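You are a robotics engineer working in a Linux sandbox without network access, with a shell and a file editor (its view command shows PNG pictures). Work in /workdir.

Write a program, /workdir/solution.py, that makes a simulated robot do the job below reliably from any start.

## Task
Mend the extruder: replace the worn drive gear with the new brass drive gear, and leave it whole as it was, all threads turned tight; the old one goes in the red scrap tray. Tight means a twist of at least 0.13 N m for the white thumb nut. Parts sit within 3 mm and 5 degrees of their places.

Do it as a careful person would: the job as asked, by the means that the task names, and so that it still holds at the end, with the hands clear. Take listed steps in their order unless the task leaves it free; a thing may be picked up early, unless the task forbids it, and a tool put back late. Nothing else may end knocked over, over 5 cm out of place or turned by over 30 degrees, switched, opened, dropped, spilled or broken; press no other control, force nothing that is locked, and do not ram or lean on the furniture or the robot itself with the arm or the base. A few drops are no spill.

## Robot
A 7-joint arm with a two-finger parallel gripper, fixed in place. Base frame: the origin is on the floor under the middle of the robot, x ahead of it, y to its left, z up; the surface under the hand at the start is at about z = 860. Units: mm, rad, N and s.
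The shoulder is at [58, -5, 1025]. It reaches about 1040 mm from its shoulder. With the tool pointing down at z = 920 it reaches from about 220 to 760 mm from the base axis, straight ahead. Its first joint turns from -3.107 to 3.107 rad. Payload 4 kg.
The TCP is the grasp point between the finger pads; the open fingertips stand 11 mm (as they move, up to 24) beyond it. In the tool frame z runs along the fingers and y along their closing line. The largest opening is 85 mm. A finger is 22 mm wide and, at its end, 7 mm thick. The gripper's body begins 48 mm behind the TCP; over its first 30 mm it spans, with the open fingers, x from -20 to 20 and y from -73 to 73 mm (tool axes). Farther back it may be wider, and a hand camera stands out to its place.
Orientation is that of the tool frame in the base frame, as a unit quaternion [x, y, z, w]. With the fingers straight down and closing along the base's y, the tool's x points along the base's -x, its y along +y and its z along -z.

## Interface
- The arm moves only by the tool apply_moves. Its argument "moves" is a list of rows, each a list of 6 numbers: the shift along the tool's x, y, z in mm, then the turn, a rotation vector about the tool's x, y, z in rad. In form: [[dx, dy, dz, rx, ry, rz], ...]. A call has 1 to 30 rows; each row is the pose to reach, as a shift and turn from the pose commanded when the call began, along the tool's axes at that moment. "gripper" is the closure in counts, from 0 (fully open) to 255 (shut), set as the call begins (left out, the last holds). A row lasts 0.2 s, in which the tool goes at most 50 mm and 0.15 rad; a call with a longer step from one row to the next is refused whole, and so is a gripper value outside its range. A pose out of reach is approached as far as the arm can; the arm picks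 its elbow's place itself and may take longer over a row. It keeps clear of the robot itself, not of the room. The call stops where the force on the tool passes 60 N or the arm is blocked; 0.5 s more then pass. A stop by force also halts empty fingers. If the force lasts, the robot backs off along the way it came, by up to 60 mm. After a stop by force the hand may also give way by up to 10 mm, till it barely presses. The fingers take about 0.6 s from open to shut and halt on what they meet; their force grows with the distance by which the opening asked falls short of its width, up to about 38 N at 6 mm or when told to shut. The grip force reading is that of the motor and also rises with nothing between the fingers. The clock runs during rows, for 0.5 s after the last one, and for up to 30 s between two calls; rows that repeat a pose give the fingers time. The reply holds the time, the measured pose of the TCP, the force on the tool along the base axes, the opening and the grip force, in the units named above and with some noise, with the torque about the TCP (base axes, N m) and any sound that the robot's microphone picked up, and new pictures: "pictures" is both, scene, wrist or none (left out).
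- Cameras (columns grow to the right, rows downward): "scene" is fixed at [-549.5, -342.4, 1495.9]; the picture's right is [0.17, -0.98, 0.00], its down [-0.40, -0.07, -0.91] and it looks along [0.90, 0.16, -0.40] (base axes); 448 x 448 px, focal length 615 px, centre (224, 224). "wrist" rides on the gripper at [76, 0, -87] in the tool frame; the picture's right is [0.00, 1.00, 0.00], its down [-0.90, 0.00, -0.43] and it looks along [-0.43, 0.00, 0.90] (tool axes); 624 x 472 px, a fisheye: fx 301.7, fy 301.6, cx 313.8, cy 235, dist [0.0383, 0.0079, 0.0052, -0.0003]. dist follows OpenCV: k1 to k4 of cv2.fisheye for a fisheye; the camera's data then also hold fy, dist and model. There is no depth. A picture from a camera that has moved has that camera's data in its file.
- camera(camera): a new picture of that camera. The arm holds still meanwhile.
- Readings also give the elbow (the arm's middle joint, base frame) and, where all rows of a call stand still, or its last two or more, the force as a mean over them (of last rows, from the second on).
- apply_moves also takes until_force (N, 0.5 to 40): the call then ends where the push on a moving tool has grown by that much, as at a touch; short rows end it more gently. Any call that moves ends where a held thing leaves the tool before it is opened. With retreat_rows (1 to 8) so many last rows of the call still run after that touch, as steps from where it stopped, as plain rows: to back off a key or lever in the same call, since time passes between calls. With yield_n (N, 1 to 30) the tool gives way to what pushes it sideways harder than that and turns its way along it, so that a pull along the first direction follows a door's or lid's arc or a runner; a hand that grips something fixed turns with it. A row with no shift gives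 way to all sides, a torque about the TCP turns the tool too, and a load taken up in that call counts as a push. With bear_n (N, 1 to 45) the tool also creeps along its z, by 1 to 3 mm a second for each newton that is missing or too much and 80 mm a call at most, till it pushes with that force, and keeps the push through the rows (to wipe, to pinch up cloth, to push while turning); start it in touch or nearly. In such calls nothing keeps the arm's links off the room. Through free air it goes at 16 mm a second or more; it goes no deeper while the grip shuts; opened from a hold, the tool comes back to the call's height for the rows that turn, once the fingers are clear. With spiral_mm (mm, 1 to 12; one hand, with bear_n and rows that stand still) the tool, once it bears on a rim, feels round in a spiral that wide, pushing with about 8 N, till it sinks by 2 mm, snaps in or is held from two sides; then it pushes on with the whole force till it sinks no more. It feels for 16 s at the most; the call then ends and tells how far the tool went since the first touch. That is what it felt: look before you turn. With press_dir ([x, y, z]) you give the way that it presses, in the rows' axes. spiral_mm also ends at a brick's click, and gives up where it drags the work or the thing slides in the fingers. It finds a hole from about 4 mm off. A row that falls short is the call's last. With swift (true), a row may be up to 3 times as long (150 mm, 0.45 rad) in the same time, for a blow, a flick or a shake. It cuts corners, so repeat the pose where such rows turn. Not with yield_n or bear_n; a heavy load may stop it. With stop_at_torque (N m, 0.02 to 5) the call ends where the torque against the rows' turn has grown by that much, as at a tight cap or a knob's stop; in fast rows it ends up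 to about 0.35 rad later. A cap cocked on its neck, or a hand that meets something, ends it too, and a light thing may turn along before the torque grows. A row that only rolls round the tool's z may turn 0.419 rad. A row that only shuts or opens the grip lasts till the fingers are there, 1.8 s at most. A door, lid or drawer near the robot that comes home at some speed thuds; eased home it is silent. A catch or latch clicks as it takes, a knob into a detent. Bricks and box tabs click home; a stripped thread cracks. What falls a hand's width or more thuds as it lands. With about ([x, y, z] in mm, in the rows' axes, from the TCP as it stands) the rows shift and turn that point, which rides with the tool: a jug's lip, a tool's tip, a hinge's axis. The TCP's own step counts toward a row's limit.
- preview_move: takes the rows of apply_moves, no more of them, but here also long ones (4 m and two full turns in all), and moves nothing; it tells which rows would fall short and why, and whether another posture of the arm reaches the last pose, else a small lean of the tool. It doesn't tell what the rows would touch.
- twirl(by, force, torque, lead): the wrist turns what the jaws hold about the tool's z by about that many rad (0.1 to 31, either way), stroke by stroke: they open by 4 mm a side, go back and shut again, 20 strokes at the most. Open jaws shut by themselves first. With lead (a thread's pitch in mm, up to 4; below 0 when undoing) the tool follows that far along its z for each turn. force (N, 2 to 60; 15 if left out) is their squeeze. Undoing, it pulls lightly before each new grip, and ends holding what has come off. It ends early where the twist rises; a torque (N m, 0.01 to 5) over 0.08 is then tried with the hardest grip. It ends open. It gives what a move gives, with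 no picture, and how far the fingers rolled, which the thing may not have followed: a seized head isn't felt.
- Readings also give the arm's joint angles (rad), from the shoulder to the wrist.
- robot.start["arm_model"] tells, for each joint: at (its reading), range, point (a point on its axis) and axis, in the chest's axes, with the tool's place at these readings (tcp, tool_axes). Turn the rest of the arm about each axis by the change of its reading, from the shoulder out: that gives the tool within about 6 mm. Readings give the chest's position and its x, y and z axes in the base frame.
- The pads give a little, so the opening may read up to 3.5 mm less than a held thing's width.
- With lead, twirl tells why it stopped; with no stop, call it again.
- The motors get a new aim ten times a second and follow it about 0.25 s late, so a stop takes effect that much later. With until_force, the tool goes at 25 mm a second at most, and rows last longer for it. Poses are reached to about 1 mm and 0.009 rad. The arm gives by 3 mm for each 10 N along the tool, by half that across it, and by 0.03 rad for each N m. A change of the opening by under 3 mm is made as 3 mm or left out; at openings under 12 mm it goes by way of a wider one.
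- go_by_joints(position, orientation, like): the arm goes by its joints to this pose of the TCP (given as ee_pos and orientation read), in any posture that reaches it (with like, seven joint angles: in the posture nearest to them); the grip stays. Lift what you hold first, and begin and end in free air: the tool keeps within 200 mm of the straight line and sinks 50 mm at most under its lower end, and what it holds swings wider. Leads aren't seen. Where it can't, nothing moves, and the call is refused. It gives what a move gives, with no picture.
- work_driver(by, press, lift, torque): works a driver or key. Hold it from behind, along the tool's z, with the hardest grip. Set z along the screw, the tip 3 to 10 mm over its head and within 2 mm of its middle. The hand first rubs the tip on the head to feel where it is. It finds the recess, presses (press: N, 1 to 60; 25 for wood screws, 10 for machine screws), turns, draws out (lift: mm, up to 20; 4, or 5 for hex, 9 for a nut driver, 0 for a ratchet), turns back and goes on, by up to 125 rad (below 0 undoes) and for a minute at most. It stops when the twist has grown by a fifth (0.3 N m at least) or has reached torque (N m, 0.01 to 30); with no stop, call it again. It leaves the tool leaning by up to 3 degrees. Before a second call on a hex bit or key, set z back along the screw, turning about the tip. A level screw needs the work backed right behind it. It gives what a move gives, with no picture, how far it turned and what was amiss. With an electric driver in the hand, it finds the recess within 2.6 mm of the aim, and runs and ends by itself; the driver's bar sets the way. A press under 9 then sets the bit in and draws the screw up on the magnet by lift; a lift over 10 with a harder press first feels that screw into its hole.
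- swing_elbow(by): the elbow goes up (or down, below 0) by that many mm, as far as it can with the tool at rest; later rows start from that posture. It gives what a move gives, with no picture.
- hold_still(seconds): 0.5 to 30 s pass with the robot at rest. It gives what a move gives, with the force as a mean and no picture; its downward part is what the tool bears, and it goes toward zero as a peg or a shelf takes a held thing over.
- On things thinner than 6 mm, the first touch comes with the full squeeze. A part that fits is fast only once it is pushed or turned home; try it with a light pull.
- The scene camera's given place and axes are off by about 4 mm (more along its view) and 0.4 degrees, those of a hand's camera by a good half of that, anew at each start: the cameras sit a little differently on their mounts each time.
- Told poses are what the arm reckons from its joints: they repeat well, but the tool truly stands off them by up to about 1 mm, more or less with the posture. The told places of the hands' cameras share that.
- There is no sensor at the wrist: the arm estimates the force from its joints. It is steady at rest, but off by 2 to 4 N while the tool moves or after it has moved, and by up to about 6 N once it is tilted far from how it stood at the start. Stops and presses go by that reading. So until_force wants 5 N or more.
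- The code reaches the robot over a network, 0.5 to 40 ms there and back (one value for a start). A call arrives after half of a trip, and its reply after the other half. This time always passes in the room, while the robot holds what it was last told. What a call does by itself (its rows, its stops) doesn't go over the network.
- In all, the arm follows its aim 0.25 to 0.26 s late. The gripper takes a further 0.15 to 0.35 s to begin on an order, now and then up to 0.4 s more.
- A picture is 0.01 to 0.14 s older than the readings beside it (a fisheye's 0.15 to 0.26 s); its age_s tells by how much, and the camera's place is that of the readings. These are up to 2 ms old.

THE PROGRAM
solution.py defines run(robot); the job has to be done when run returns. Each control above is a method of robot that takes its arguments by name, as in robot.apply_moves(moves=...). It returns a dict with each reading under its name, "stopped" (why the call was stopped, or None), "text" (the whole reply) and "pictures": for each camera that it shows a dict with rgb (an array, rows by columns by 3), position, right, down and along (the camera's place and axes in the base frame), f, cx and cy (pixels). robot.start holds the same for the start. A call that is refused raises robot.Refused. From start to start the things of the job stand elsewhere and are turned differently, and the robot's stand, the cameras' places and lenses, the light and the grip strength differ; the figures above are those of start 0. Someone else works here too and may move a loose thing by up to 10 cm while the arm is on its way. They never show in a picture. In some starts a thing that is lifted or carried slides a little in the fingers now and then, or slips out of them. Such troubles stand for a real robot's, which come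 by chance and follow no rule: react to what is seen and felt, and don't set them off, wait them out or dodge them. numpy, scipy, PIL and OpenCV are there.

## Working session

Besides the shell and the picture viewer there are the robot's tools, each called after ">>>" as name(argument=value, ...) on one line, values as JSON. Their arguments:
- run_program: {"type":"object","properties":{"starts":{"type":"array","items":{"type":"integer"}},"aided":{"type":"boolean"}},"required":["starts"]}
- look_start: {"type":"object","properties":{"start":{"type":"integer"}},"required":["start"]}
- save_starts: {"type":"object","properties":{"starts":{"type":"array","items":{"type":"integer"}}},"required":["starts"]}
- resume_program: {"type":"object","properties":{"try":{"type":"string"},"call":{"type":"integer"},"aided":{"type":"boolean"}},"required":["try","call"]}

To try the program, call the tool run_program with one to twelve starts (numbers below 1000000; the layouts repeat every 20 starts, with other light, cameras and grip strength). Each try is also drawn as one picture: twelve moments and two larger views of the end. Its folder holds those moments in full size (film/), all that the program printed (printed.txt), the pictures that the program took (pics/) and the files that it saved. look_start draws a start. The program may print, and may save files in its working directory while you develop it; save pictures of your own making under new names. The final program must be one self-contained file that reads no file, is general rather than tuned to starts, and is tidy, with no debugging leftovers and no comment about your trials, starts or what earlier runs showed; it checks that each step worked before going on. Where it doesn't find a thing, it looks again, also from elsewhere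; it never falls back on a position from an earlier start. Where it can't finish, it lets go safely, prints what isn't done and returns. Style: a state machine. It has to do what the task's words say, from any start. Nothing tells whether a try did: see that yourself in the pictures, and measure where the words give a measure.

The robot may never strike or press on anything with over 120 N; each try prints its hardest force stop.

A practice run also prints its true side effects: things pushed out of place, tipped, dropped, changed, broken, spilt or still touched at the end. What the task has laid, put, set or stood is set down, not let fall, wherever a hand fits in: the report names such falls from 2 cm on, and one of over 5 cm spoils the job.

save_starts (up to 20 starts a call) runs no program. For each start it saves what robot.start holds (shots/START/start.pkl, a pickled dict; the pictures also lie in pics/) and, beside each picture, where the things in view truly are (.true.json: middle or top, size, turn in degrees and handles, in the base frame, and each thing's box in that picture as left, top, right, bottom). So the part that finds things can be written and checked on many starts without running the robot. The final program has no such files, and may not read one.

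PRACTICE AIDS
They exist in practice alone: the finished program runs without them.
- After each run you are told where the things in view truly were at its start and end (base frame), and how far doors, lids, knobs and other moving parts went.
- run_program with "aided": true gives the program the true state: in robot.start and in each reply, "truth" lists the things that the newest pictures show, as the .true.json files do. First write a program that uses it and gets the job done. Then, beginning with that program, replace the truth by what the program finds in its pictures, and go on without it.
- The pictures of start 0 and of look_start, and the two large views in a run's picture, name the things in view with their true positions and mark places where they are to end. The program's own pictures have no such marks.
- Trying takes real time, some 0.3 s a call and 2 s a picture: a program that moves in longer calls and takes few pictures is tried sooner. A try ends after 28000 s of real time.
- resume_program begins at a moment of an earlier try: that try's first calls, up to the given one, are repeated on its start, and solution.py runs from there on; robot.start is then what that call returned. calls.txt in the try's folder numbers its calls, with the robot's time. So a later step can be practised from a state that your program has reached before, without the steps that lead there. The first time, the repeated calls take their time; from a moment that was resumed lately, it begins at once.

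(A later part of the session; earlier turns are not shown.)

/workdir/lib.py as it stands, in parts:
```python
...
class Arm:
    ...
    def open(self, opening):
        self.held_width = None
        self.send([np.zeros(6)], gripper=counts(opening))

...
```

>>> run_program(starts=[1010,1011,1012,1013,1014,1015,1016,1017,1018,1019,1020,1021])

```text
start 1010: the program ran to its end; ended at 1158 s after 350 calls; force stops 0; side effects: none; picture: runs/036_start1010/film.png
truly, at the start (base frame, mm): extruder body middle [375.0, -219.0, 914.0], turned -125.0 degrees; brass drive gear middle [242.0, -302.0, 877.0], turned -135.0 degrees; idler bearing middle [374.0, -233.0, 931.0], turned -125.0 degrees; extruder cover middle [382.0, -223.0, 945.0], turned -125.0 degrees; white thumb nut middle [402.0, -194.0, 955.0], turned -125.0 degrees; white thumb nut middle [361.0, -253.0, 955.0], turned -125.0 degrees; worn drive gear middle [387.0, -215.0, 931.0], turned -125.0 degrees; red scrap tray top [192.0, -393.0, 873.0], turned -135.0 degrees; extruder kit board middle [345.0, -242.0, 868.0], turned -135.0 degrees; scrap tray middle [192.0, -393.0, 881.0], turned -135.0 degrees; extruder leaflet middle [514.0, -372.0, 980.0], turned -135.0 degrees; amplifier board middle [347.0, -544.0, 865.0], turned -135.0 degrees
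truly, at the end (base frame, mm): extruder body middle [376.0, -217.0, 914.0], turned -126.0 degrees; brass drive gear middle [388.0, -213.0, 931.0], turned -127.0 degrees; idler bearing middle [374.0, -232.0, 931.0], turned -126.0 degrees; extruder cover middle [382.0, -222.0, 945.0], turned -126.0 degrees; white thumb nut middle [403.0, -192.0, 955.0], turned -158.0 degrees; white thumb nut middle [361.0, -250.0, 955.0], turned -134.0 degrees; worn drive gear middle [191.0, -393.0, 881.0], turned -135.0 degrees; red scrap tray top [192.0, -393.0, 873.0], turned -135.0 degrees; extruder kit board middle [345.0, -242.0, 868.0], turned -135.0 degrees; extruder leaflet middle [514.0, -372.0, 980.0], turned -135.0 degrees; scrap tray middle [192.0, -393.0, 881.0], turned -135.0 degrees; motor test stand flywheel middle [713.0, -203.0, 920.0], turned to -0.0 degrees (shut 0.0, open 360.0); amplifier board middle [347.0, -544.0, 865.0], turned -135.0 degrees; motor test stand middle [721.0, -212.0, 897.0], turned -135.0 degrees; potentiometer middle [647.0, 11.0, 873.0], turned -11.0 degrees; test lead middle [755.0, -307.0, 880.0]
truly, parts that move: motor test stand flywheel turns from 0 (shut) to 360 (open) degrees: -0 at the start, -0 to -0 on the way, -0 at the end; cell tester test button slides from 0 (shut) to 2 (open) mm: -0 at the start, -0 to -0 on the way, -0 at the end
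PUT_ON, brass gear: it slipped out of the fingers
first thumb nut: tight at 0.28 N m
second thumb nut: tight at 0.22 N m
The extruder is mended.

start 1011: the program ran to its end; ended at 1091 s after 304 calls; force stops 0; side effects: none; picture: runs/036_start1011/film.png
truly, at the start (base frame, mm): extruder body middle [546.0, -149.0, 914.0], turned -144.0 degrees; brass drive gear middle [397.0, -305.0, 877.0], turned -133.0 degrees; idler bearing middle [540.0, -162.0, 931.0], turned -144.0 degrees; extruder cover middle [550.0, -155.0, 945.0], turned -144.0 degrees; white thumb nut middle [579.0, -133.0, 955.0], turned -144.0 degrees; white thumb nut middle [521.0, -176.0, 955.0], turned -144.0 degrees; worn drive gear middle [558.0, -149.0, 931.0], turned -144.0 degrees; red scrap tray top [352.0, -399.0, 873.0], turned -133.0 degrees; extruder kit board middle [497.0, -240.0, 868.0], turned -133.0 degrees
truly, at the end (base frame, mm): extruder body middle [547.0, -149.0, 914.0], turned -144.0 degrees; brass drive gear middle [559.0, -149.0, 931.0], turned -143.0 degrees; idler bearing middle [541.0, -162.0, 931.0], turned -144.0 degrees; extruder cover middle [552.0, -155.0, 945.0], turned -144.0 degrees; white thumb nut middle [580.0, -134.0, 955.0], turned -170.0 degrees; white thumb nut middle [522.0, -176.0, 955.0], turned -171.0 degrees; worn drive gear middle [351.0, -399.0, 881.0], turned -132.0 degrees; red scrap tray top [352.0, -399.0, 873.0], turned -133.0 degrees; extruder kit board middle [497.0, -241.0, 868.0], turned -133.0 degrees; extruder leaflet middle [655.0, -372.0, 980.0], turned -135.0 degrees; motor test stand flywheel middle [854.0, -203.0, 920.0], turned to -0.0 degrees (shut 0.0, open 360.0); potentiometer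 middle [821.0, -27.0, 873.0], turned -40.0 degrees; scrap tray middle [352.0, -399.0, 881.0], turned -133.0 degrees; motor test stand middle [863.0, -212.0, 897.0], turned -135.0 degrees; test lead middle [896.0, -307.0, 880.0]; test lead middle [918.0, -286.0, 880.0]
truly, parts that move: motor test stand flywheel turns from 0 (shut) to 360 (open) degrees: -0 at the start, -0 to -0 on the way, -0 at the end
first thumb nut: tight at 0.19 N m
second thumb nut: tight at 0.29 N m
The extruder is mended.

start 1012: the program ran to its end; ended at 1150 s after 310 calls; force stops 0; side effects: none; picture: runs/036_start1012/film.png
truly, at the start (base frame, mm): extruder body middle [456.0, -102.0, 914.0], turned -143.0 degrees; brass drive gear middle [354.0, -193.0, 877.0], turned -136.0 degrees; idler bearing middle [451.0, -116.0, 931.0], turned -143.0 degrees; extruder cover middle [461.0, -108.0, 945.0], turned -143.0 degrees; white thumb nut middle [490.0, -87.0, 955.0], turned -143.0 degrees; white thumb nut middle [432.0, -130.0, 955.0], turned -143.0 degrees; worn drive gear middle [469.0, -102.0, 931.0], turned -143.0 degrees; red scrap tray top [303.0, -283.0, 873.0], turned -136.0 degrees; scrap tray middle [303.0, -283.0, 881.0], turned -136.0 degrees; extruder kit board middle [458.0, -135.0, 868.0], turned -136.0 degrees; extruder leaflet middle [585.0, -301.0, 980.0], turned -135.0 degrees; amplifier board middle [417.0, -474.0, 865.0], turned -135.0 degrees; relay board middle [357.0, -534.0, 865.0], turned -135.0 degrees; terminal block middle [283.0, -587.0, 867.0], turned 25.0 degrees
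truly, at the end (base frame, mm): extruder body middle [455.0, -102.0, 914.0], turned -144.0 degrees; brass drive gear middle [468.0, -102.0, 931.0], turned -145.0 degrees; idler bearing middle [449.0, -116.0, 931.0], turned -144.0 degrees; extruder cover middle [460.0, -108.0, 945.0], turned -144.0 degrees; white thumb nut middle [489.0, -87.0, 955.0], turned 144.0 degrees; white thumb nut middle [430.0, -129.0, 955.0], turned 170.0 degrees; worn drive gear middle [302.0, -284.0, 881.0], turned -136.0 degrees; red scrap tray top [303.0, -283.0, 873.0], turned -136.0 degrees; extruder kit board middle [458.0, -134.0, 868.0], turned -136.0 degrees; extruder leaflet middle [585.0, -301.0, 980.0], turned -135.0 degrees; scrap tray middle [303.0, -283.0, 881.0], turned -136.0 degrees; motor test stand flywheel middle [784.0, -133.0, 920.0], turned to -0.0 degrees (shut 0.0, open 360.0); potentiometer middle [758.0, 24.0, 873.0], turned -20.0 degrees; motor test stand middle [792.0, -141.0, 897.0], turned -135.0 degrees; test lead middle [826.0, -236.0, 880.0]; test lead middle [847.0, -216.0, 880.0]
truly, parts that move: motor test stand flywheel turns from 0 (shut) to 360 (open) degrees: -0 at the start, -0 to -0 on the way, -0 at the end; cell tester test button slides from 0 (shut) to 2 (open) mm: -0 at the start, -0 to -0 on the way, -0 at the end
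first thumb nut: tight at 0.35 N m
second thumb nut: tight at 0.31 N m
The extruder is mended.

start 1013: the program ran to its end; ended at 1094 s after 311 calls; force stops 0; side effects: none; picture: runs/036_start1013/film.png
truly, at the start (base frame, mm): extruder body middle [654.0, -188.0, 914.0], turned -138.0 degrees; brass drive gear middle [469.0, -292.0, 877.0], turned -137.0 degrees; idler bearing middle [650.0, -202.0, 931.0], turned -138.0 degrees; extruder cover middle [659.0, -194.0, 945.0], turned -138.0 degrees; white thumb nut middle [686.0, -169.0, 955.0], turned -138.0 degrees; white thumb nut middle [633.0, -218.0, 955.0], turned -138.0 degrees; worn drive gear middle [667.0, -187.0, 931.0], turned -138.0 degrees; red scrap tray top [416.0, -382.0, 873.0], turned -137.0 degrees; scrap tray middle [416.0, -382.0, 881.0], turned -137.0 degrees; extruder kit board middle [574.0, -236.0, 868.0], turned -137.0 degrees
truly, at the end (base frame, mm): extruder body middle [654.0, -187.0, 914.0], turned -137.0 degrees; brass drive gear middle [666.0, -186.0, 931.0], turned -78.0 degrees; idler bearing middle [650.0, -202.0, 931.0], turned -137.0 degrees; extruder cover middle [659.0, -193.0, 945.0], turned -137.0 degrees; white thumb nut middle [685.0, -168.0, 955.0], turned -170.0 degrees; white thumb nut middle [633.0, -218.0, 955.0], turned -170.0 degrees; worn drive gear middle [418.0, -381.0, 881.0], turned -137.0 degrees; red scrap tray top [416.0, -382.0, 873.0], turned -137.0 degrees; extruder kit board middle [574.0, -236.0, 868.0], turned -137.0 degrees; extruder leaflet middle [691.0, -408.0, 980.0], turned -135.0 degrees; motor test stand flywheel middle [890.0, -239.0, 920.0], turned to -0.0 degrees (shut 0.0, open 360.0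); potentiometer middle [872.0, -132.0, 873.0], turned -22.0 degrees; motor test stand middle [898.0, -247.0, 897.0], turned -135.0 degrees; test lead middle [932.0, -342.0, 880.0]; scrap tray middle [416.0, -382.0, 881.0], turned -137.0 degrees; test lead middle [953.0, -322.0, 880.0]
truly, parts that move: motor test stand flywheel turns from 0 (shut) to 360 (open) degrees: -0 at the start, -0 to -0 on the way, -0 at the end; cell tester test button slides from 0 (shut) to 2 (open) mm: -0 at the start, -0 to -0 on the way, -0 at the end
first thumb nut: tight at 0.39 N m
second thumb nut: tight at 0.31 N m
The extruder is mended.

start 1014: the program ran to its end; ended at 1089 s after 318 calls; force stops 0; side effects: none; picture: runs/036_start1014/film.png
truly, at the start (base frame, mm): extruder body middle [589.0, -312.0, 914.0], turned -125.0 degrees; brass drive gear middle [455.0, -382.0, 877.0], turned -137.0 degrees; idler bearing middle [589.0, -326.0, 931.0], turned -125.0 degrees; extruder cover middle [596.0, -316.0, 945.0], turned -125.0 degrees; white thumb nut middle [617.0, -287.0, 955.0], turned -125.0 degrees; white thumb nut middle [575.0, -346.0, 955.0], turned -125.0 degrees; worn drive gear middle [602.0, -308.0, 931.0], turned -125.0 degrees; scrap tray middle [403.0, -472.0, 881.0], turned -137.0 degrees; extruder kit board middle [559.0, -324.0, 868.0], turned -137.0 degrees
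truly, at the end (base frame, mm): extruder body middle [589.0, -313.0, 914.0], turned -127.0 degrees; brass drive gear middle [602.0, -310.0, 931.0], turned -127.0 degrees; idler bearing middle [588.0, -328.0, 931.0], turned -127.0 degrees; extruder cover middle [596.0, -318.0, 945.0], turned -127.0 degrees; white thumb nut middle [617.0, -289.0, 955.0], turned -156.0 degrees; white thumb nut middle [574.0, -347.0, 955.0], turned -156.0 degrees; worn drive gear middle [403.0, -472.0, 881.0], turned -137.0 degrees; red scrap tray top [403.0, -472.0, 873.0], turned -137.0 degrees; extruder kit board middle [559.0, -324.0, 868.0], turned -137.0 degrees; extruder leaflet middle [726.0, -443.0, 980.0], turned -135.0 degrees; scrap tray middle [403.0, -472.0, 881.0], turned -137.0 degrees; motor test stand flywheel middle [925.0, -274.0, 920.0], turned to -0.0 degrees (shut 0.0, open 360.0); motor test stand middle [933.0, -282.0, 897.0], turned -135.0 degrees; relay board middle [499.0, -675.0, 865.0], turned -135.0 degrees
truly, parts that move: motor test stand flywheel turns from 0 (shut) to 360 (open) degrees: -0 at the start, -0 to -0 on the way, -0 at the end
first thumb nut: tight at 0.26 N m
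second thumb nut: tight at 0.24 N m
The extruder is mended.

start 1015: the program ran to its end; ended at 1094 s after 313 calls; force stops 0; side effects: none; picture: runs/036_start1015/film.png
truly, at the start (base frame, mm): extruder body middle [556.0, -140.0, 914.0], turned -143.0 degrees; brass drive gear middle [400.0, -287.0, 877.0], turned -136.0 degrees; idler bearing middle [551.0, -154.0, 931.0], turned -143.0 degrees; extruder cover middle [561.0, -146.0, 945.0], turned -143.0 degrees; white thumb nut middle [589.0, -124.0, 955.0], turned -143.0 degrees; white thumb nut middle [532.0, -168.0, 955.0], turned -143.0 degrees; worn drive gear middle [569.0, -140.0, 931.0], turned -143.0 degrees; red scrap tray top [349.0, -378.0, 873.0], turned -136.0 degrees; extruder kit board middle [504.0, -229.0, 868.0], turned -136.0 degrees
truly, at the end (base frame, mm): extruder body middle [557.0, -140.0, 914.0], turned -143.0 degrees; brass drive gear middle [569.0, -140.0, 931.0], turned -143.0 degrees; idler bearing middle [551.0, -154.0, 931.0], turned -143.0 degrees; extruder cover middle [562.0, -146.0, 945.0], turned -143.0 degrees; white thumb nut middle [590.0, -124.0, 955.0], turned -175.0 degrees; white thumb nut middle [533.0, -168.0, 955.0], turned -105.0 degrees; worn drive gear middle [349.0, -379.0, 881.0], turned -136.0 degrees; red scrap tray top [349.0, -378.0, 873.0], turned -136.0 degrees; extruder kit board middle [504.0, -229.0, 868.0], turned -136.0 degrees; extruder leaflet middle [655.0, -372.0, 980.0], turned -135.0 degrees; potentiometer middle [809.0, -87.0, 873.0], turned -45.0 degrees; motor test stand flywheel middle [854.0, -203.0, 920.0], turned to -0.0 degrees (shut 0.0, open 360.0); motor test stand middle [863.0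, -212.0, 897.0], turned -135.0 degrees; scrap tray middle [349.0, -378.0, 881.0], turned -136.0 degrees; test lead middle [896.0, -307.0, 880.0]; test lead middle [918.0, -286.0, 880.0]
truly, parts that move: motor test stand flywheel turns from 0 (shut) to 360 (open) degrees: -0 at the start, -0 to -0 on the way, -0 at the end; cell tester test button slides from 0 (shut) to 2 (open) mm: -0 at the start, -0 to -0 on the way, -0 at the end
first thumb nut: tight at 0.25 N m
second thumb nut: tight at 0.22 N m
The extruder is mended.

start 1016: the program ran to its end; ended at 1138 s after 308 calls; force stops 0; side effects: none; picture: runs/036_start1016/film.png
truly, at the start (base frame, mm): extruder body middle [560.0, -171.0, 914.0], turned -160.0 degrees; brass drive gear middle [410.0, -294.0, 877.0], turned -133.0 degrees; idler bearing middle [551.0, -182.0, 931.0], turned -160.0 degrees; extruder cover middle [563.0, -178.0, 945.0], turned -160.0 degrees; white thumb nut middle [597.0, -166.0, 955.0], turned -160.0 degrees; white thumb nut middle [529.0, -190.0, 955.0], turned -160.0 degrees; worn drive gear middle [573.0, -175.0, 931.0], turned -160.0 degrees; red scrap tray top [365.0, -388.0, 873.0], turned -133.0 degrees; extruder kit board middle [510.0, -229.0, 868.0], turned -133.0 degrees; scrap tray middle [365.0, -388.0, 881.0], turned -133.0 degrees; extruder leaflet middle [655.0, -372.0, 980.0], turned -135.0 degrees
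truly, at the end (base frame, mm): extruder body middle [561.0, -171.0, 914.0], turned -160.0 degrees; brass drive gear middle [573.0, -175.0, 931.0], turned -160.0 degrees; extruder cover middle [564.0, -178.0, 945.0], turned -160.0 degrees; white thumb nut middle [597.0, -166.0, 955.0], turned 172.0 degrees; white thumb nut middle [529.0, -190.0, 955.0], turned 162.0 degrees; worn drive gear middle [365.0, -389.0, 881.0], turned -132.0 degrees; red scrap tray top [365.0, -388.0, 873.0], turned -133.0 degrees; extruder kit board middle [510.0, -229.0, 868.0], turned -133.0 degrees; extruder leaflet middle [655.0, -372.0, 980.0], turned -135.0 degrees; motor test stand flywheel middle [854.0, -203.0, 920.0], turned to -0.0 degrees (shut 0.0, open 360.0); scrap tray middle [365.0, -388.0, 881.0], turned -133.0 degrees; potentiometer middle [816.0, -51.0, 873.0], turned -13.0 degrees; motor test stand middle [863.0, -212.0, 897.0], turned -135.0 degrees; test lead middle [896.0, -307.0, 880.0]; test lead middle [918.0, -286.0, 880.0]; amplifier board middle [488.0, -544.0, 865.0], turned -135.0 degrees
truly, parts that move: motor test stand flywheel turns from 0 (shut) to 360 (open) degrees: -0 at the start, -0 to -0 on the way, -0 at the end; cell tester test button slides from 0 (shut) to 2 (open) mm: -0 at the start, -0 to -0 on the way, -0 at the end
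first thumb nut: tight at 0.21 N m
second thumb nut: tight at 0.25 N m
The extruder is mended.

start 1017: the program ran to its end; ended at 1096 s after 306 calls; force stops 0; side effects: none; picture: runs/036_start1017/film.png
truly, at the start (base frame, mm): extruder body middle [515.0, -170.0, 914.0], turned -132.0 degrees; brass drive gear middle [396.0, -238.0, 877.0], turned -135.0 degrees; idler bearing middle [513.0, -185.0, 931.0], turned -132.0 degrees; extruder cover middle [521.0, -175.0, 945.0], turned -132.0 degrees; white thumb nut middle [545.0, -149.0, 955.0], turned -132.0 degrees; white thumb nut middle [497.0, -202.0, 955.0], turned -132.0 degrees; worn drive gear middle [528.0, -168.0, 931.0], turned -132.0 degrees; red scrap tray top [347.0, -330.0, 873.0], turned -135.0 degrees; scrap tray middle [347.0, -330.0, 881.0], turned -135.0 degrees; extruder kit board middle [499.0, -178.0, 868.0], turned -135.0 degrees; amplifier board middle [488.0, -474.0, 865.0], turned -135.0 degrees; extruder leaflet middle [655.0, -301.0, 980.0], turned -135.0 degrees; relay board middle [428.0, -534.0, 865.0], turned -135.0 degrees; terminal block middle [354.0, -587.0, 867.0], turned 25.0 degrees; iron lead middle [600.0, -543.0, 867.0]; solder reel middle [449.0, -661.0, 874.0], turned -45.0 degrees
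truly, at the end (base frame, mm): extruder body middle [515.0, -170.0, 914.0], turned -132.0 degrees; brass drive gear middle [527.0, -168.0, 931.0], turned -132.0 degrees; idler bearing middle [512.0, -184.0, 931.0], turned -132.0 degrees; extruder cover middle [521.0, -175.0, 945.0], turned -131.0 degrees; white thumb nut middle [545.0, -148.0, 955.0], turned -170.0 degrees; white thumb nut middle [497.0, -202.0, 955.0], turned -158.0 degrees; worn drive gear middle [346.0, -330.0, 881.0], turned -135.0 degrees; red scrap tray top [346.0, -330.0, 873.0], turned -135.0 degrees; extruder kit board middle [499.0, -178.0, 868.0], turned -135.0 degrees; extruder leaflet middle [655.0, -301.0, 980.0], turned -135.0 degrees; scrap tray middle [346.0, -330.0, 881.0], turned -135.0 degrees; amplifier board middle [488.0, -474.0, 865.0], turned -135.0 degrees; motor test stand flywheel middle [854.0, -133.0, 920.0], turned to -0.0 degrees (shut 0.0, open 360.0); motor test stand middle [863.0, -141.0, 897.0], turned -135.0 degrees; potentiometer middle [828.0, 0.0, 873.0], turned -11.0 degrees; iron lead middle [600.0, -543.0, 867.0]
truly, parts that move: motor test stand flywheel turns from 0 (shut) to 360 (open) degrees: -0 at the start, -0 to -0 on the way, -0 at the end; fume extractor power button slides from 0 (shut) to 2 (open) mm: -0 at the start, -0 to -0 on the way, -0 at the end; reflow plate heat dial turns from 0 (shut) to 140 (open) degrees: 0 at the start, 0 to 0 on the way, 0 at the end
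first thumb nut: tight at 0.21 N m
second thumb nut: tight at 0.21 N m
The extruder is mended.

start 1018: the program ran to its end; ended at 1116 s after 300 calls; force stops 0; side effects: none; picture: runs/036_start1018/film.png
truly, at the start (base frame, mm): extruder body middle [516.0, -110.0, 914.0], turned -136.0 degrees; brass drive gear middle [368.0, -258.0, 877.0], turned -135.0 degrees; idler bearing middle [512.0, -125.0, 931.0], turned -136.0 degrees; extruder cover middle [521.0, -116.0, 945.0], turned -136.0 degrees; white thumb nut middle [547.0, -91.0, 955.0], turned -136.0 degrees; white thumb nut middle [495.0, -141.0, 955.0], turned -136.0 degrees; worn drive gear middle [529.0, -109.0, 931.0], turned -136.0 degrees; red scrap tray top [320.0, -350.0, 873.0], turned -135.0 degrees; scrap tray middle [320.0, -350.0, 881.0], turned -135.0 degrees; amplifier board middle [417.0, -544.0, 865.0], turned -135.0 degrees; relay board middle [357.0, -605.0, 865.0], turned -135.0 degrees; extruder leaflet middle [585.0, -372.0, 980.0], turned -135.0 degrees; extruder kit board middle [470.0, -197.0, 868.0], turned -135.0 degrees; terminal block middle [283.0, -658.0, 867.0], turned 25.0 degrees; iron lead middle [529.0, -614.0, 867.0]; solder reel middle [378.0, -732.0, 874.0], turned -45.0 degrees
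truly, at the end (base frame, mm): extruder body middle [516.0, -110.0, 914.0], turned -137.0 degrees; brass drive gear middle [528.0, -109.0, 931.0], turned -77.0 degrees; idler bearing middle [512.0, -125.0, 931.0], turned -137.0 degrees; extruder cover middle [521.0, -117.0, 945.0], turned -137.0 degrees; white thumb nut middle [547.0, -91.0, 955.0], turned -168.0 degrees; white thumb nut middle [495.0, -141.0, 955.0], turned -168.0 degrees; worn drive gear middle [320.0, -350.0, 881.0], turned -134.0 degrees; red scrap tray top [319.0, -350.0, 873.0], turned -135.0 degrees; extruder kit board middle [470.0, -197.0, 868.0], turned -135.0 degrees; extruder leaflet middle [585.0, -372.0, 980.0], turned -135.0 degrees; motor test stand flywheel middle [783.0, -204.0, 920.0], turned to -0.0 degrees (shut 0.0, open 360.0); potentiometer middle [770.0, -29.0, 873.0], turned -36.0 degrees; motor test stand middle [792.0, -212.0, 897.0], turned -135.0 degrees; scrap tray middle [319.0, -350.0, 881.0], turned -135.0 degrees; test lead middle [826.0, -307.0, 880.0]; cross screwdriver middle [820.0, 99.0, 875.0], turned -20.0 degrees
truly, parts that move: motor test stand flywheel turns from 0 (shut) to 360 (open) degrees: -0 at the start, -0 to -0 on the way, -0 at the end; cell tester test button slides from 0 (shut) to 2 (open) mm: -0 at the start, -0 to -0 on the way, -0 at the end
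first thumb nut: tight at 0.25 N m
second thumb nut: tight at 0.26 N m
The extruder is mended.

start 1019: the program ran to its end; ended at 1114 s after 311 calls; force stops 0; side effects: none; picture: runs/036_start1019/film.png
truly, at the start (base frame, mm): extruder body middle [584.0, -66.0, 914.0], turned -146.0 degrees; brass drive gear middle [422.0, -206.0, 877.0], turned -136.0 degrees; idler bearing middle [578.0, -80.0, 931.0], turned -146.0 degrees; extruder cover middle [588.0, -73.0, 945.0], turned -146.0 degrees; white thumb nut middle [618.0, -53.0, 955.0], turned -146.0 degrees; white thumb nut middle [558.0, -93.0, 955.0], turned -146.0 degrees; worn drive gear middle [597.0, -67.0, 931.0], turned -146.0 degrees; red scrap tray top [371.0, -296.0, 873.0], turned -136.0 degrees
truly, at the end (base frame, mm): extruder body middle [585.0, -67.0, 914.0], turned -146.0 degrees; brass drive gear middle [598.0, -68.0, 931.0], turned -147.0 degrees; idler bearing middle [579.0, -81.0, 931.0], turned -145.0 degrees; extruder cover middle [590.0, -74.0, 945.0], turned -146.0 degrees; white thumb nut middle [619.0, -54.0, 955.0], turned -176.0 degrees; white thumb nut middle [560.0, -94.0, 955.0], turned -173.0 degrees; worn drive gear middle [370.0, -297.0, 881.0], turned -136.0 degrees; red scrap tray top [370.0, -296.0, 873.0], turned -136.0 degrees; extruder kit board middle [526.0, -148.0, 868.0], turned -136.0 degrees; extruder leaflet middle [655.0, -302.0, 980.0], turned -135.0 degrees; motor test stand flywheel middle [854.0, -133.0, 920.0], turned to -0.0 degrees (shut 0.0, open 360.0); potentiometer middle [836.0, 26.0, 873.0], turned -14.0 degrees; motor test stand middle [863.0, -141.0, 897.0], turned -135.0 degrees; scrap tray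 middle [370.0, -296.0, 881.0], turned -136.0 degrees; test lead middle [896.0, -237.0, 880.0]; test lead middle [918.0, -216.0, 880.0]
truly, parts that move: motor test stand flywheel turns from 0 (shut) to 360 (open) degrees: -0 at the start, -0 to -0 on the way, -0 at the end; cell tester test button slides from 0 (shut) to 2 (open) mm: -0 at the start, -0 to -0 on the way, -0 at the end
first thumb nut: tight at 0.21 N m
second thumb nut: tight at 0.31 N m
The extruder is mended.

start 1020: the program ran to its end; ended at 1085 s after 302 calls; force stops 0; side effects: none; picture: runs/036_start1020/film.png
truly, at the start (base frame, mm): extruder body middle [607.0, -134.0, 914.0], turned -125.0 degrees; brass drive gear middle [438.0, -268.0, 877.0], turned -135.0 degrees; idler bearing middle [607.0, -148.0, 931.0], turned -125.0 degrees; extruder cover middle [614.0, -138.0, 945.0], turned -125.0 degrees; white thumb nut middle [634.0, -108.0, 955.0], turned -125.0 degrees; white thumb nut middle [593.0, -168.0, 955.0], turned -125.0 degrees; worn drive gear middle [619.0, -130.0, 931.0], turned -125.0 degrees; red scrap tray top [388.0, -360.0, 873.0], turned -135.0 degrees; extruder kit board middle [541.0, -209.0, 868.0], turned -135.0 degrees
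truly, at the end (base frame, mm): extruder body middle [608.0, -132.0, 914.0], turned -126.0 degrees; brass drive gear middle [619.0, -129.0, 931.0], turned -126.0 degrees; idler bearing middle [606.0, -147.0, 931.0], turned -126.0 degrees; extruder cover middle [614.0, -136.0, 945.0], turned -126.0 degrees; white thumb nut middle [635.0, -108.0, 955.0], turned -157.0 degrees; white thumb nut middle [593.0, -166.0, 955.0], turned -156.0 degrees; worn drive gear middle [387.0, -360.0, 881.0], turned -136.0 degrees; red scrap tray top [388.0, -359.0, 873.0], turned -135.0 degrees; extruder kit board middle [541.0, -209.0, 868.0], turned -135.0 degrees; extruder leaflet middle [691.0, -337.0, 980.0], turned -135.0 degrees; motor test stand flywheel middle [890.0, -168.0, 920.0], turned to -0.0 degrees (shut 0.0, open 360.0); motor test stand middle [898.0, -176.0, 897.0], turned -135.0 degrees; scrap tray middle [388.0, -359.0, 881.0], turned -135.0 degrees; potentiometer middle [868.0, 57.0, 873.0], turned -35.0 degrees; test lead middle [932.0, -272.0, 880.0]; test lead middle [953.0, -251.0, 880.0]
truly, parts that move: motor test stand flywheel turns from 0 (shut) to 360 (open) degrees: -0 at the start, -0 to -0 on the way, -0 at the end; cell tester test button slides from 0 (shut) to 2 (open) mm: -0 at the start, -0 to -0 on the way, -0 at the end; soldering station heat dial turns from 0 (shut) to 140 (open) degrees: 0 at the start, 0 to 0 on the way, 0 at the end
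first thumb nut: tight at 0.25 N m
second thumb nut: tight at 0.19 N m
The extruder is mended.

start 1021: the program ran to its end; ended at 1136 s after 313 calls; force stops 0; side effects: none; picture: runs/036_start1021/film.png
truly, at the start (base frame, mm): extruder body middle [461.0, -266.0, 914.0], turned -145.0 degrees; brass drive gear middle [376.0, -315.0, 877.0], turned -135.0 degrees; idler bearing middle [455.0, -280.0, 931.0], turned -145.0 degrees; extruder cover middle [466.0, -273.0, 945.0], turned -145.0 degrees; white thumb nut middle [495.0, -252.0, 955.0], turned -145.0 degrees; white thumb nut middle [436.0, -294.0, 955.0], turned -145.0 degrees; worn drive gear middle [474.0, -267.0, 931.0], turned -145.0 degrees; red scrap tray top [327.0, -408.0, 873.0], turned -135.0 degrees; scrap tray middle [327.0, -408.0, 881.0], turned -135.0 degrees; extruder kit board middle [478.0, -255.0, 868.0], turned -135.0 degrees; extruder leaflet middle [612.0, -399.0, 980.0], turned -135.0 degrees
truly, at the end (base frame, mm): extruder body middle [461.0, -266.0, 914.0], turned -145.0 degrees; brass drive gear middle [474.0, -267.0, 931.0], turned -145.0 degrees; idler bearing middle [455.0, -280.0, 931.0], turned -145.0 degrees; extruder cover middle [466.0, -272.0, 945.0], turned -145.0 degrees; white thumb nut middle [495.0, -252.0, 955.0], turned -87.0 degrees; white thumb nut middle [436.0, -293.0, 955.0], turned -173.0 degrees; worn drive gear middle [327.0, -407.0, 881.0], turned -135.0 degrees; red scrap tray top [326.0, -407.0, 873.0], turned -135.0 degrees; extruder kit board middle [478.0, -255.0, 868.0], turned -135.0 degrees; extruder leaflet middle [612.0, -399.0, 980.0], turned -135.0 degrees; scrap tray middle [326.0, -407.0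, 881.0], turned -135.0 degrees; motor test stand middle [827.0, -247.0, 897.0], turned -135.0 degrees; relay board middle [392.0, -640.0, 865.0], turned -135.0 degrees
truly, parts that move: motor test stand flywheel turns from 0 (shut) to 360 (open) degrees: -0 at the start, -0 to -0 on the way, -0 at the end; cell tester test button slides from 0 (shut) to 2 (open) mm: -0 at the start, -0 to -0 on the way, -0 at the end
first thumb nut: tight at 0.22 N m
second thumb nut: tight at 0.23 N m
The extruder is mended.
```

```bash
cd /workdir && ls runs/036_start1010 runs/036_start1010/film && python3 - <<'EOF'
from PIL import Image, ImageDraw
import glob
W,H=420,318
m=Image.new('RGB',(4*W,3*H))
for i,s in enumerate(range(1010,1022)):
    f=sorted(glob.glob(f'runs/036_start{s}/pics/*_wrist.png'))[-1]
    im=Image.open(f).convert('RGB').resize((W,H)); ImageDraw.Draw(im).text((5,5),str(s),fill='yellow')
    m.paste(im,((i%4)*W,(i//4)*H))
m.save('v/final_036.png')
EOF
md5sum solution.py lib.py; grep -nE "open\(.*['\"]|pickle|truth|import os|TODO|debug|DEBUG" solution.py; grep -n "print(" solution.py; grep -n "#" solution.py
```

```text
runs/036_start1010:
calls.txt
film
film.png
pics
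printed.txt
solution.py

runs/036_start1010/film:
00_0s.png
01_24s.png
02_37s.png
03_63s.png
04_202s.png
05_366s.png
06_499s.png
07_583s.png
08_649s.png
09_854s.png
10_1009s.png
11_1158s.png
b09848ca41e84e4dd88367a518fb81bf  solution.py
b09848ca41e84e4dd88367a518fb81bf  lib.py
967:            print(f"{state.name}, {self.part.name if self.part else 'kit'}: {trouble}")
1477:        print(f"{nut.name}: tight at {twist:.2f} N m")
1525:                print(f"Not done: the {part.name} isn't {aim}.")
1526:        print("The extruder is mended." if self.inspected else "Gave up before the job was done.")
19:# Heights of the bench and of the kit's faces over it.
25:# Places along the extruder's plate, from its middle.
28:# ---------------------------------------------------------------- geometry
79:# ---------------------------------------------------------------- the outlines of the parts
81:# A tone is the way the colour changes from outside an edge to inside it.
164:# ---------------------------------------------------------------- pictures
166:# The median colour of a wide view of the room in plain light.
207:        # Each block runs between two sections: half its width in x, its span in y, its z.
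288:# The ways in which a fit may move a pose.
362:# ---------------------------------------------------------------- finding things
511:# On its side, the worn gear is spotted by the bright groove round its middle.
543:# ---------------------------------------------------------------- the arm
708:# ---------------------------------------------------------------- what stands where
921:            # A fallen nut's faint edges would also fit the room's floor, beyond the rim of the bench.
930:# ---------------------------------------------------------------- the job
975:    # ---- moving and looking
1052:        # The end of the shaft hides the edge of a gear's bore.
1133:    # ---- the states
1192:            # What a search has missed may lie under another part, so it comes last.
1224:            # A nut that merely sits on its stud binds unless its thread is started first.
1385:            # Its end is caught under the extruder, and comes out lengthwise.
1389:        # Whatever propped the cover up is still there.
1403:            # Taken by its faces, it now stands on a long edge, and a fingertip tips it over.
```

View /workdir/runs/036_start1010/film.png

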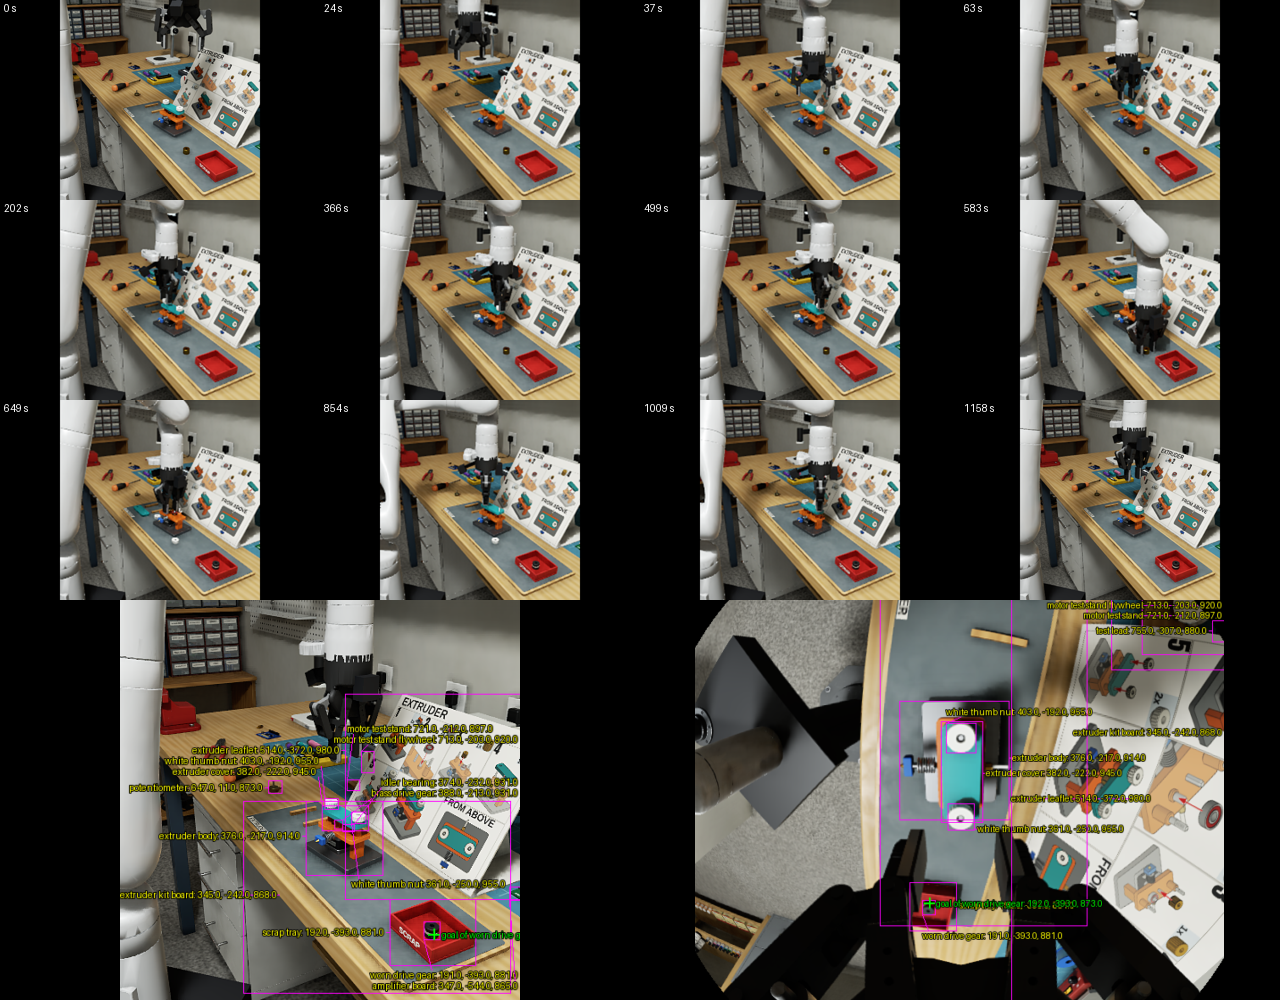

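View /workdir/v/final_036.png

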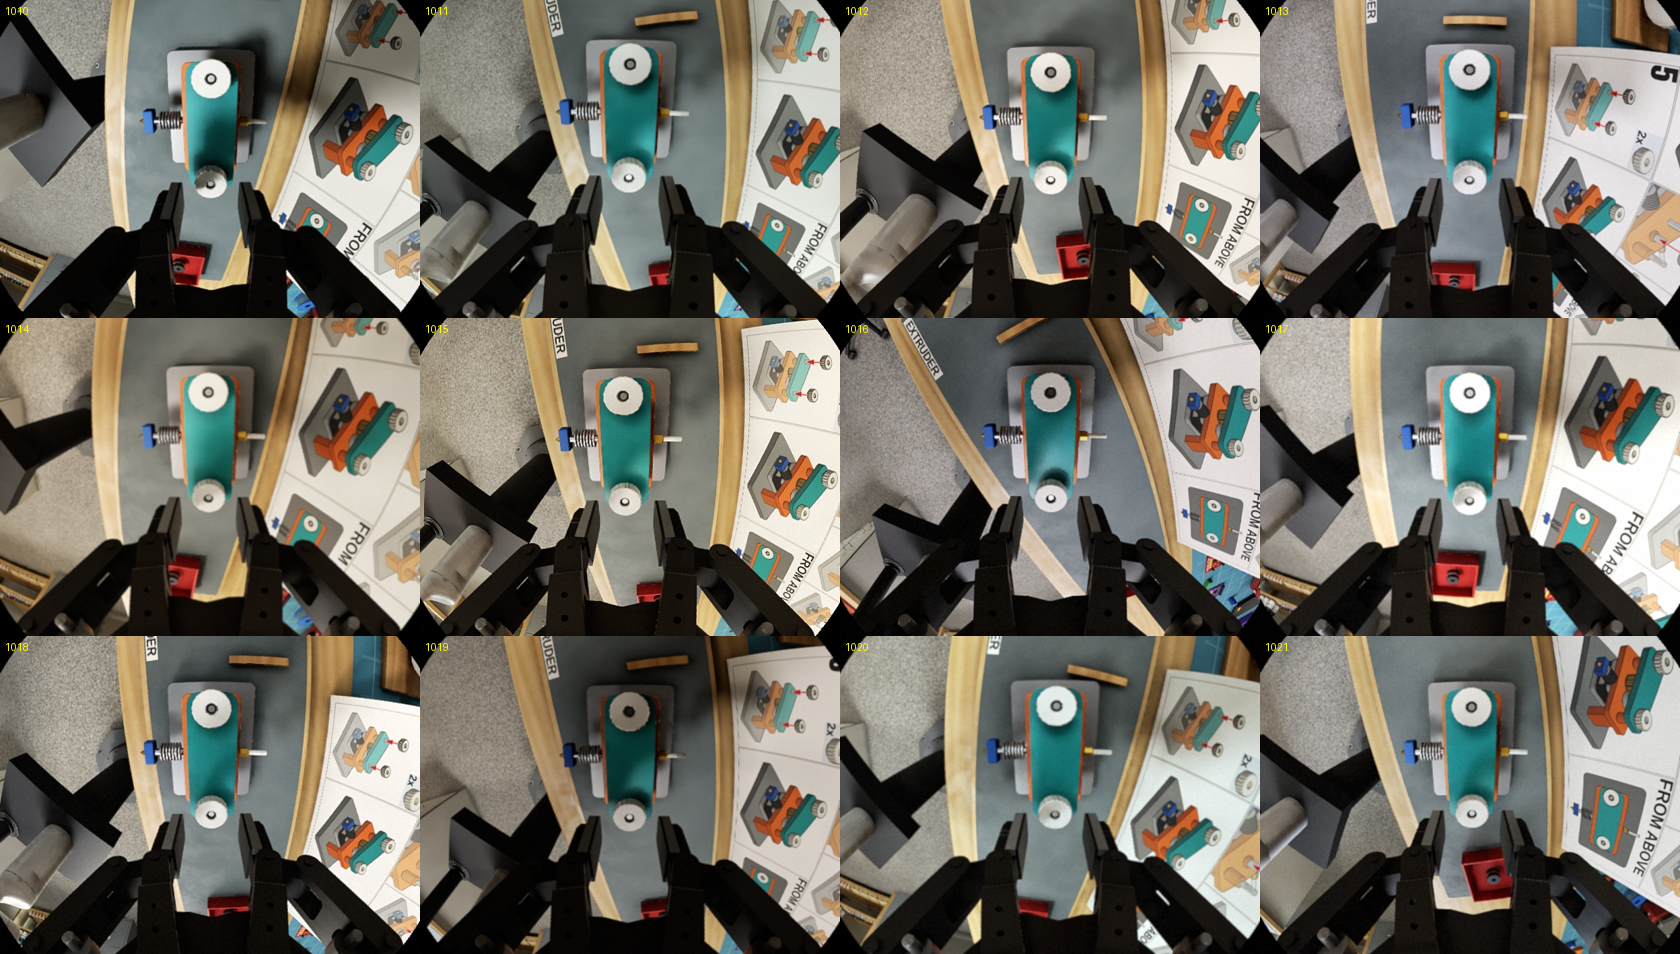

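```bash
cd /workdir && cmp solution.py runs/036_start1021/solution.py && echo same; cat runs/036_start10*/printed.txt | grep -o "tight at [0-9.]*" | sort | sed -n '1p;$p'; cat runs/036_start10*/printed.txt | grep -vE "tight at|is mended"
```

```text
same
tight at 0.19
tight at 0.39
PUT_ON, brass gear: it slipped out of the fingers
```

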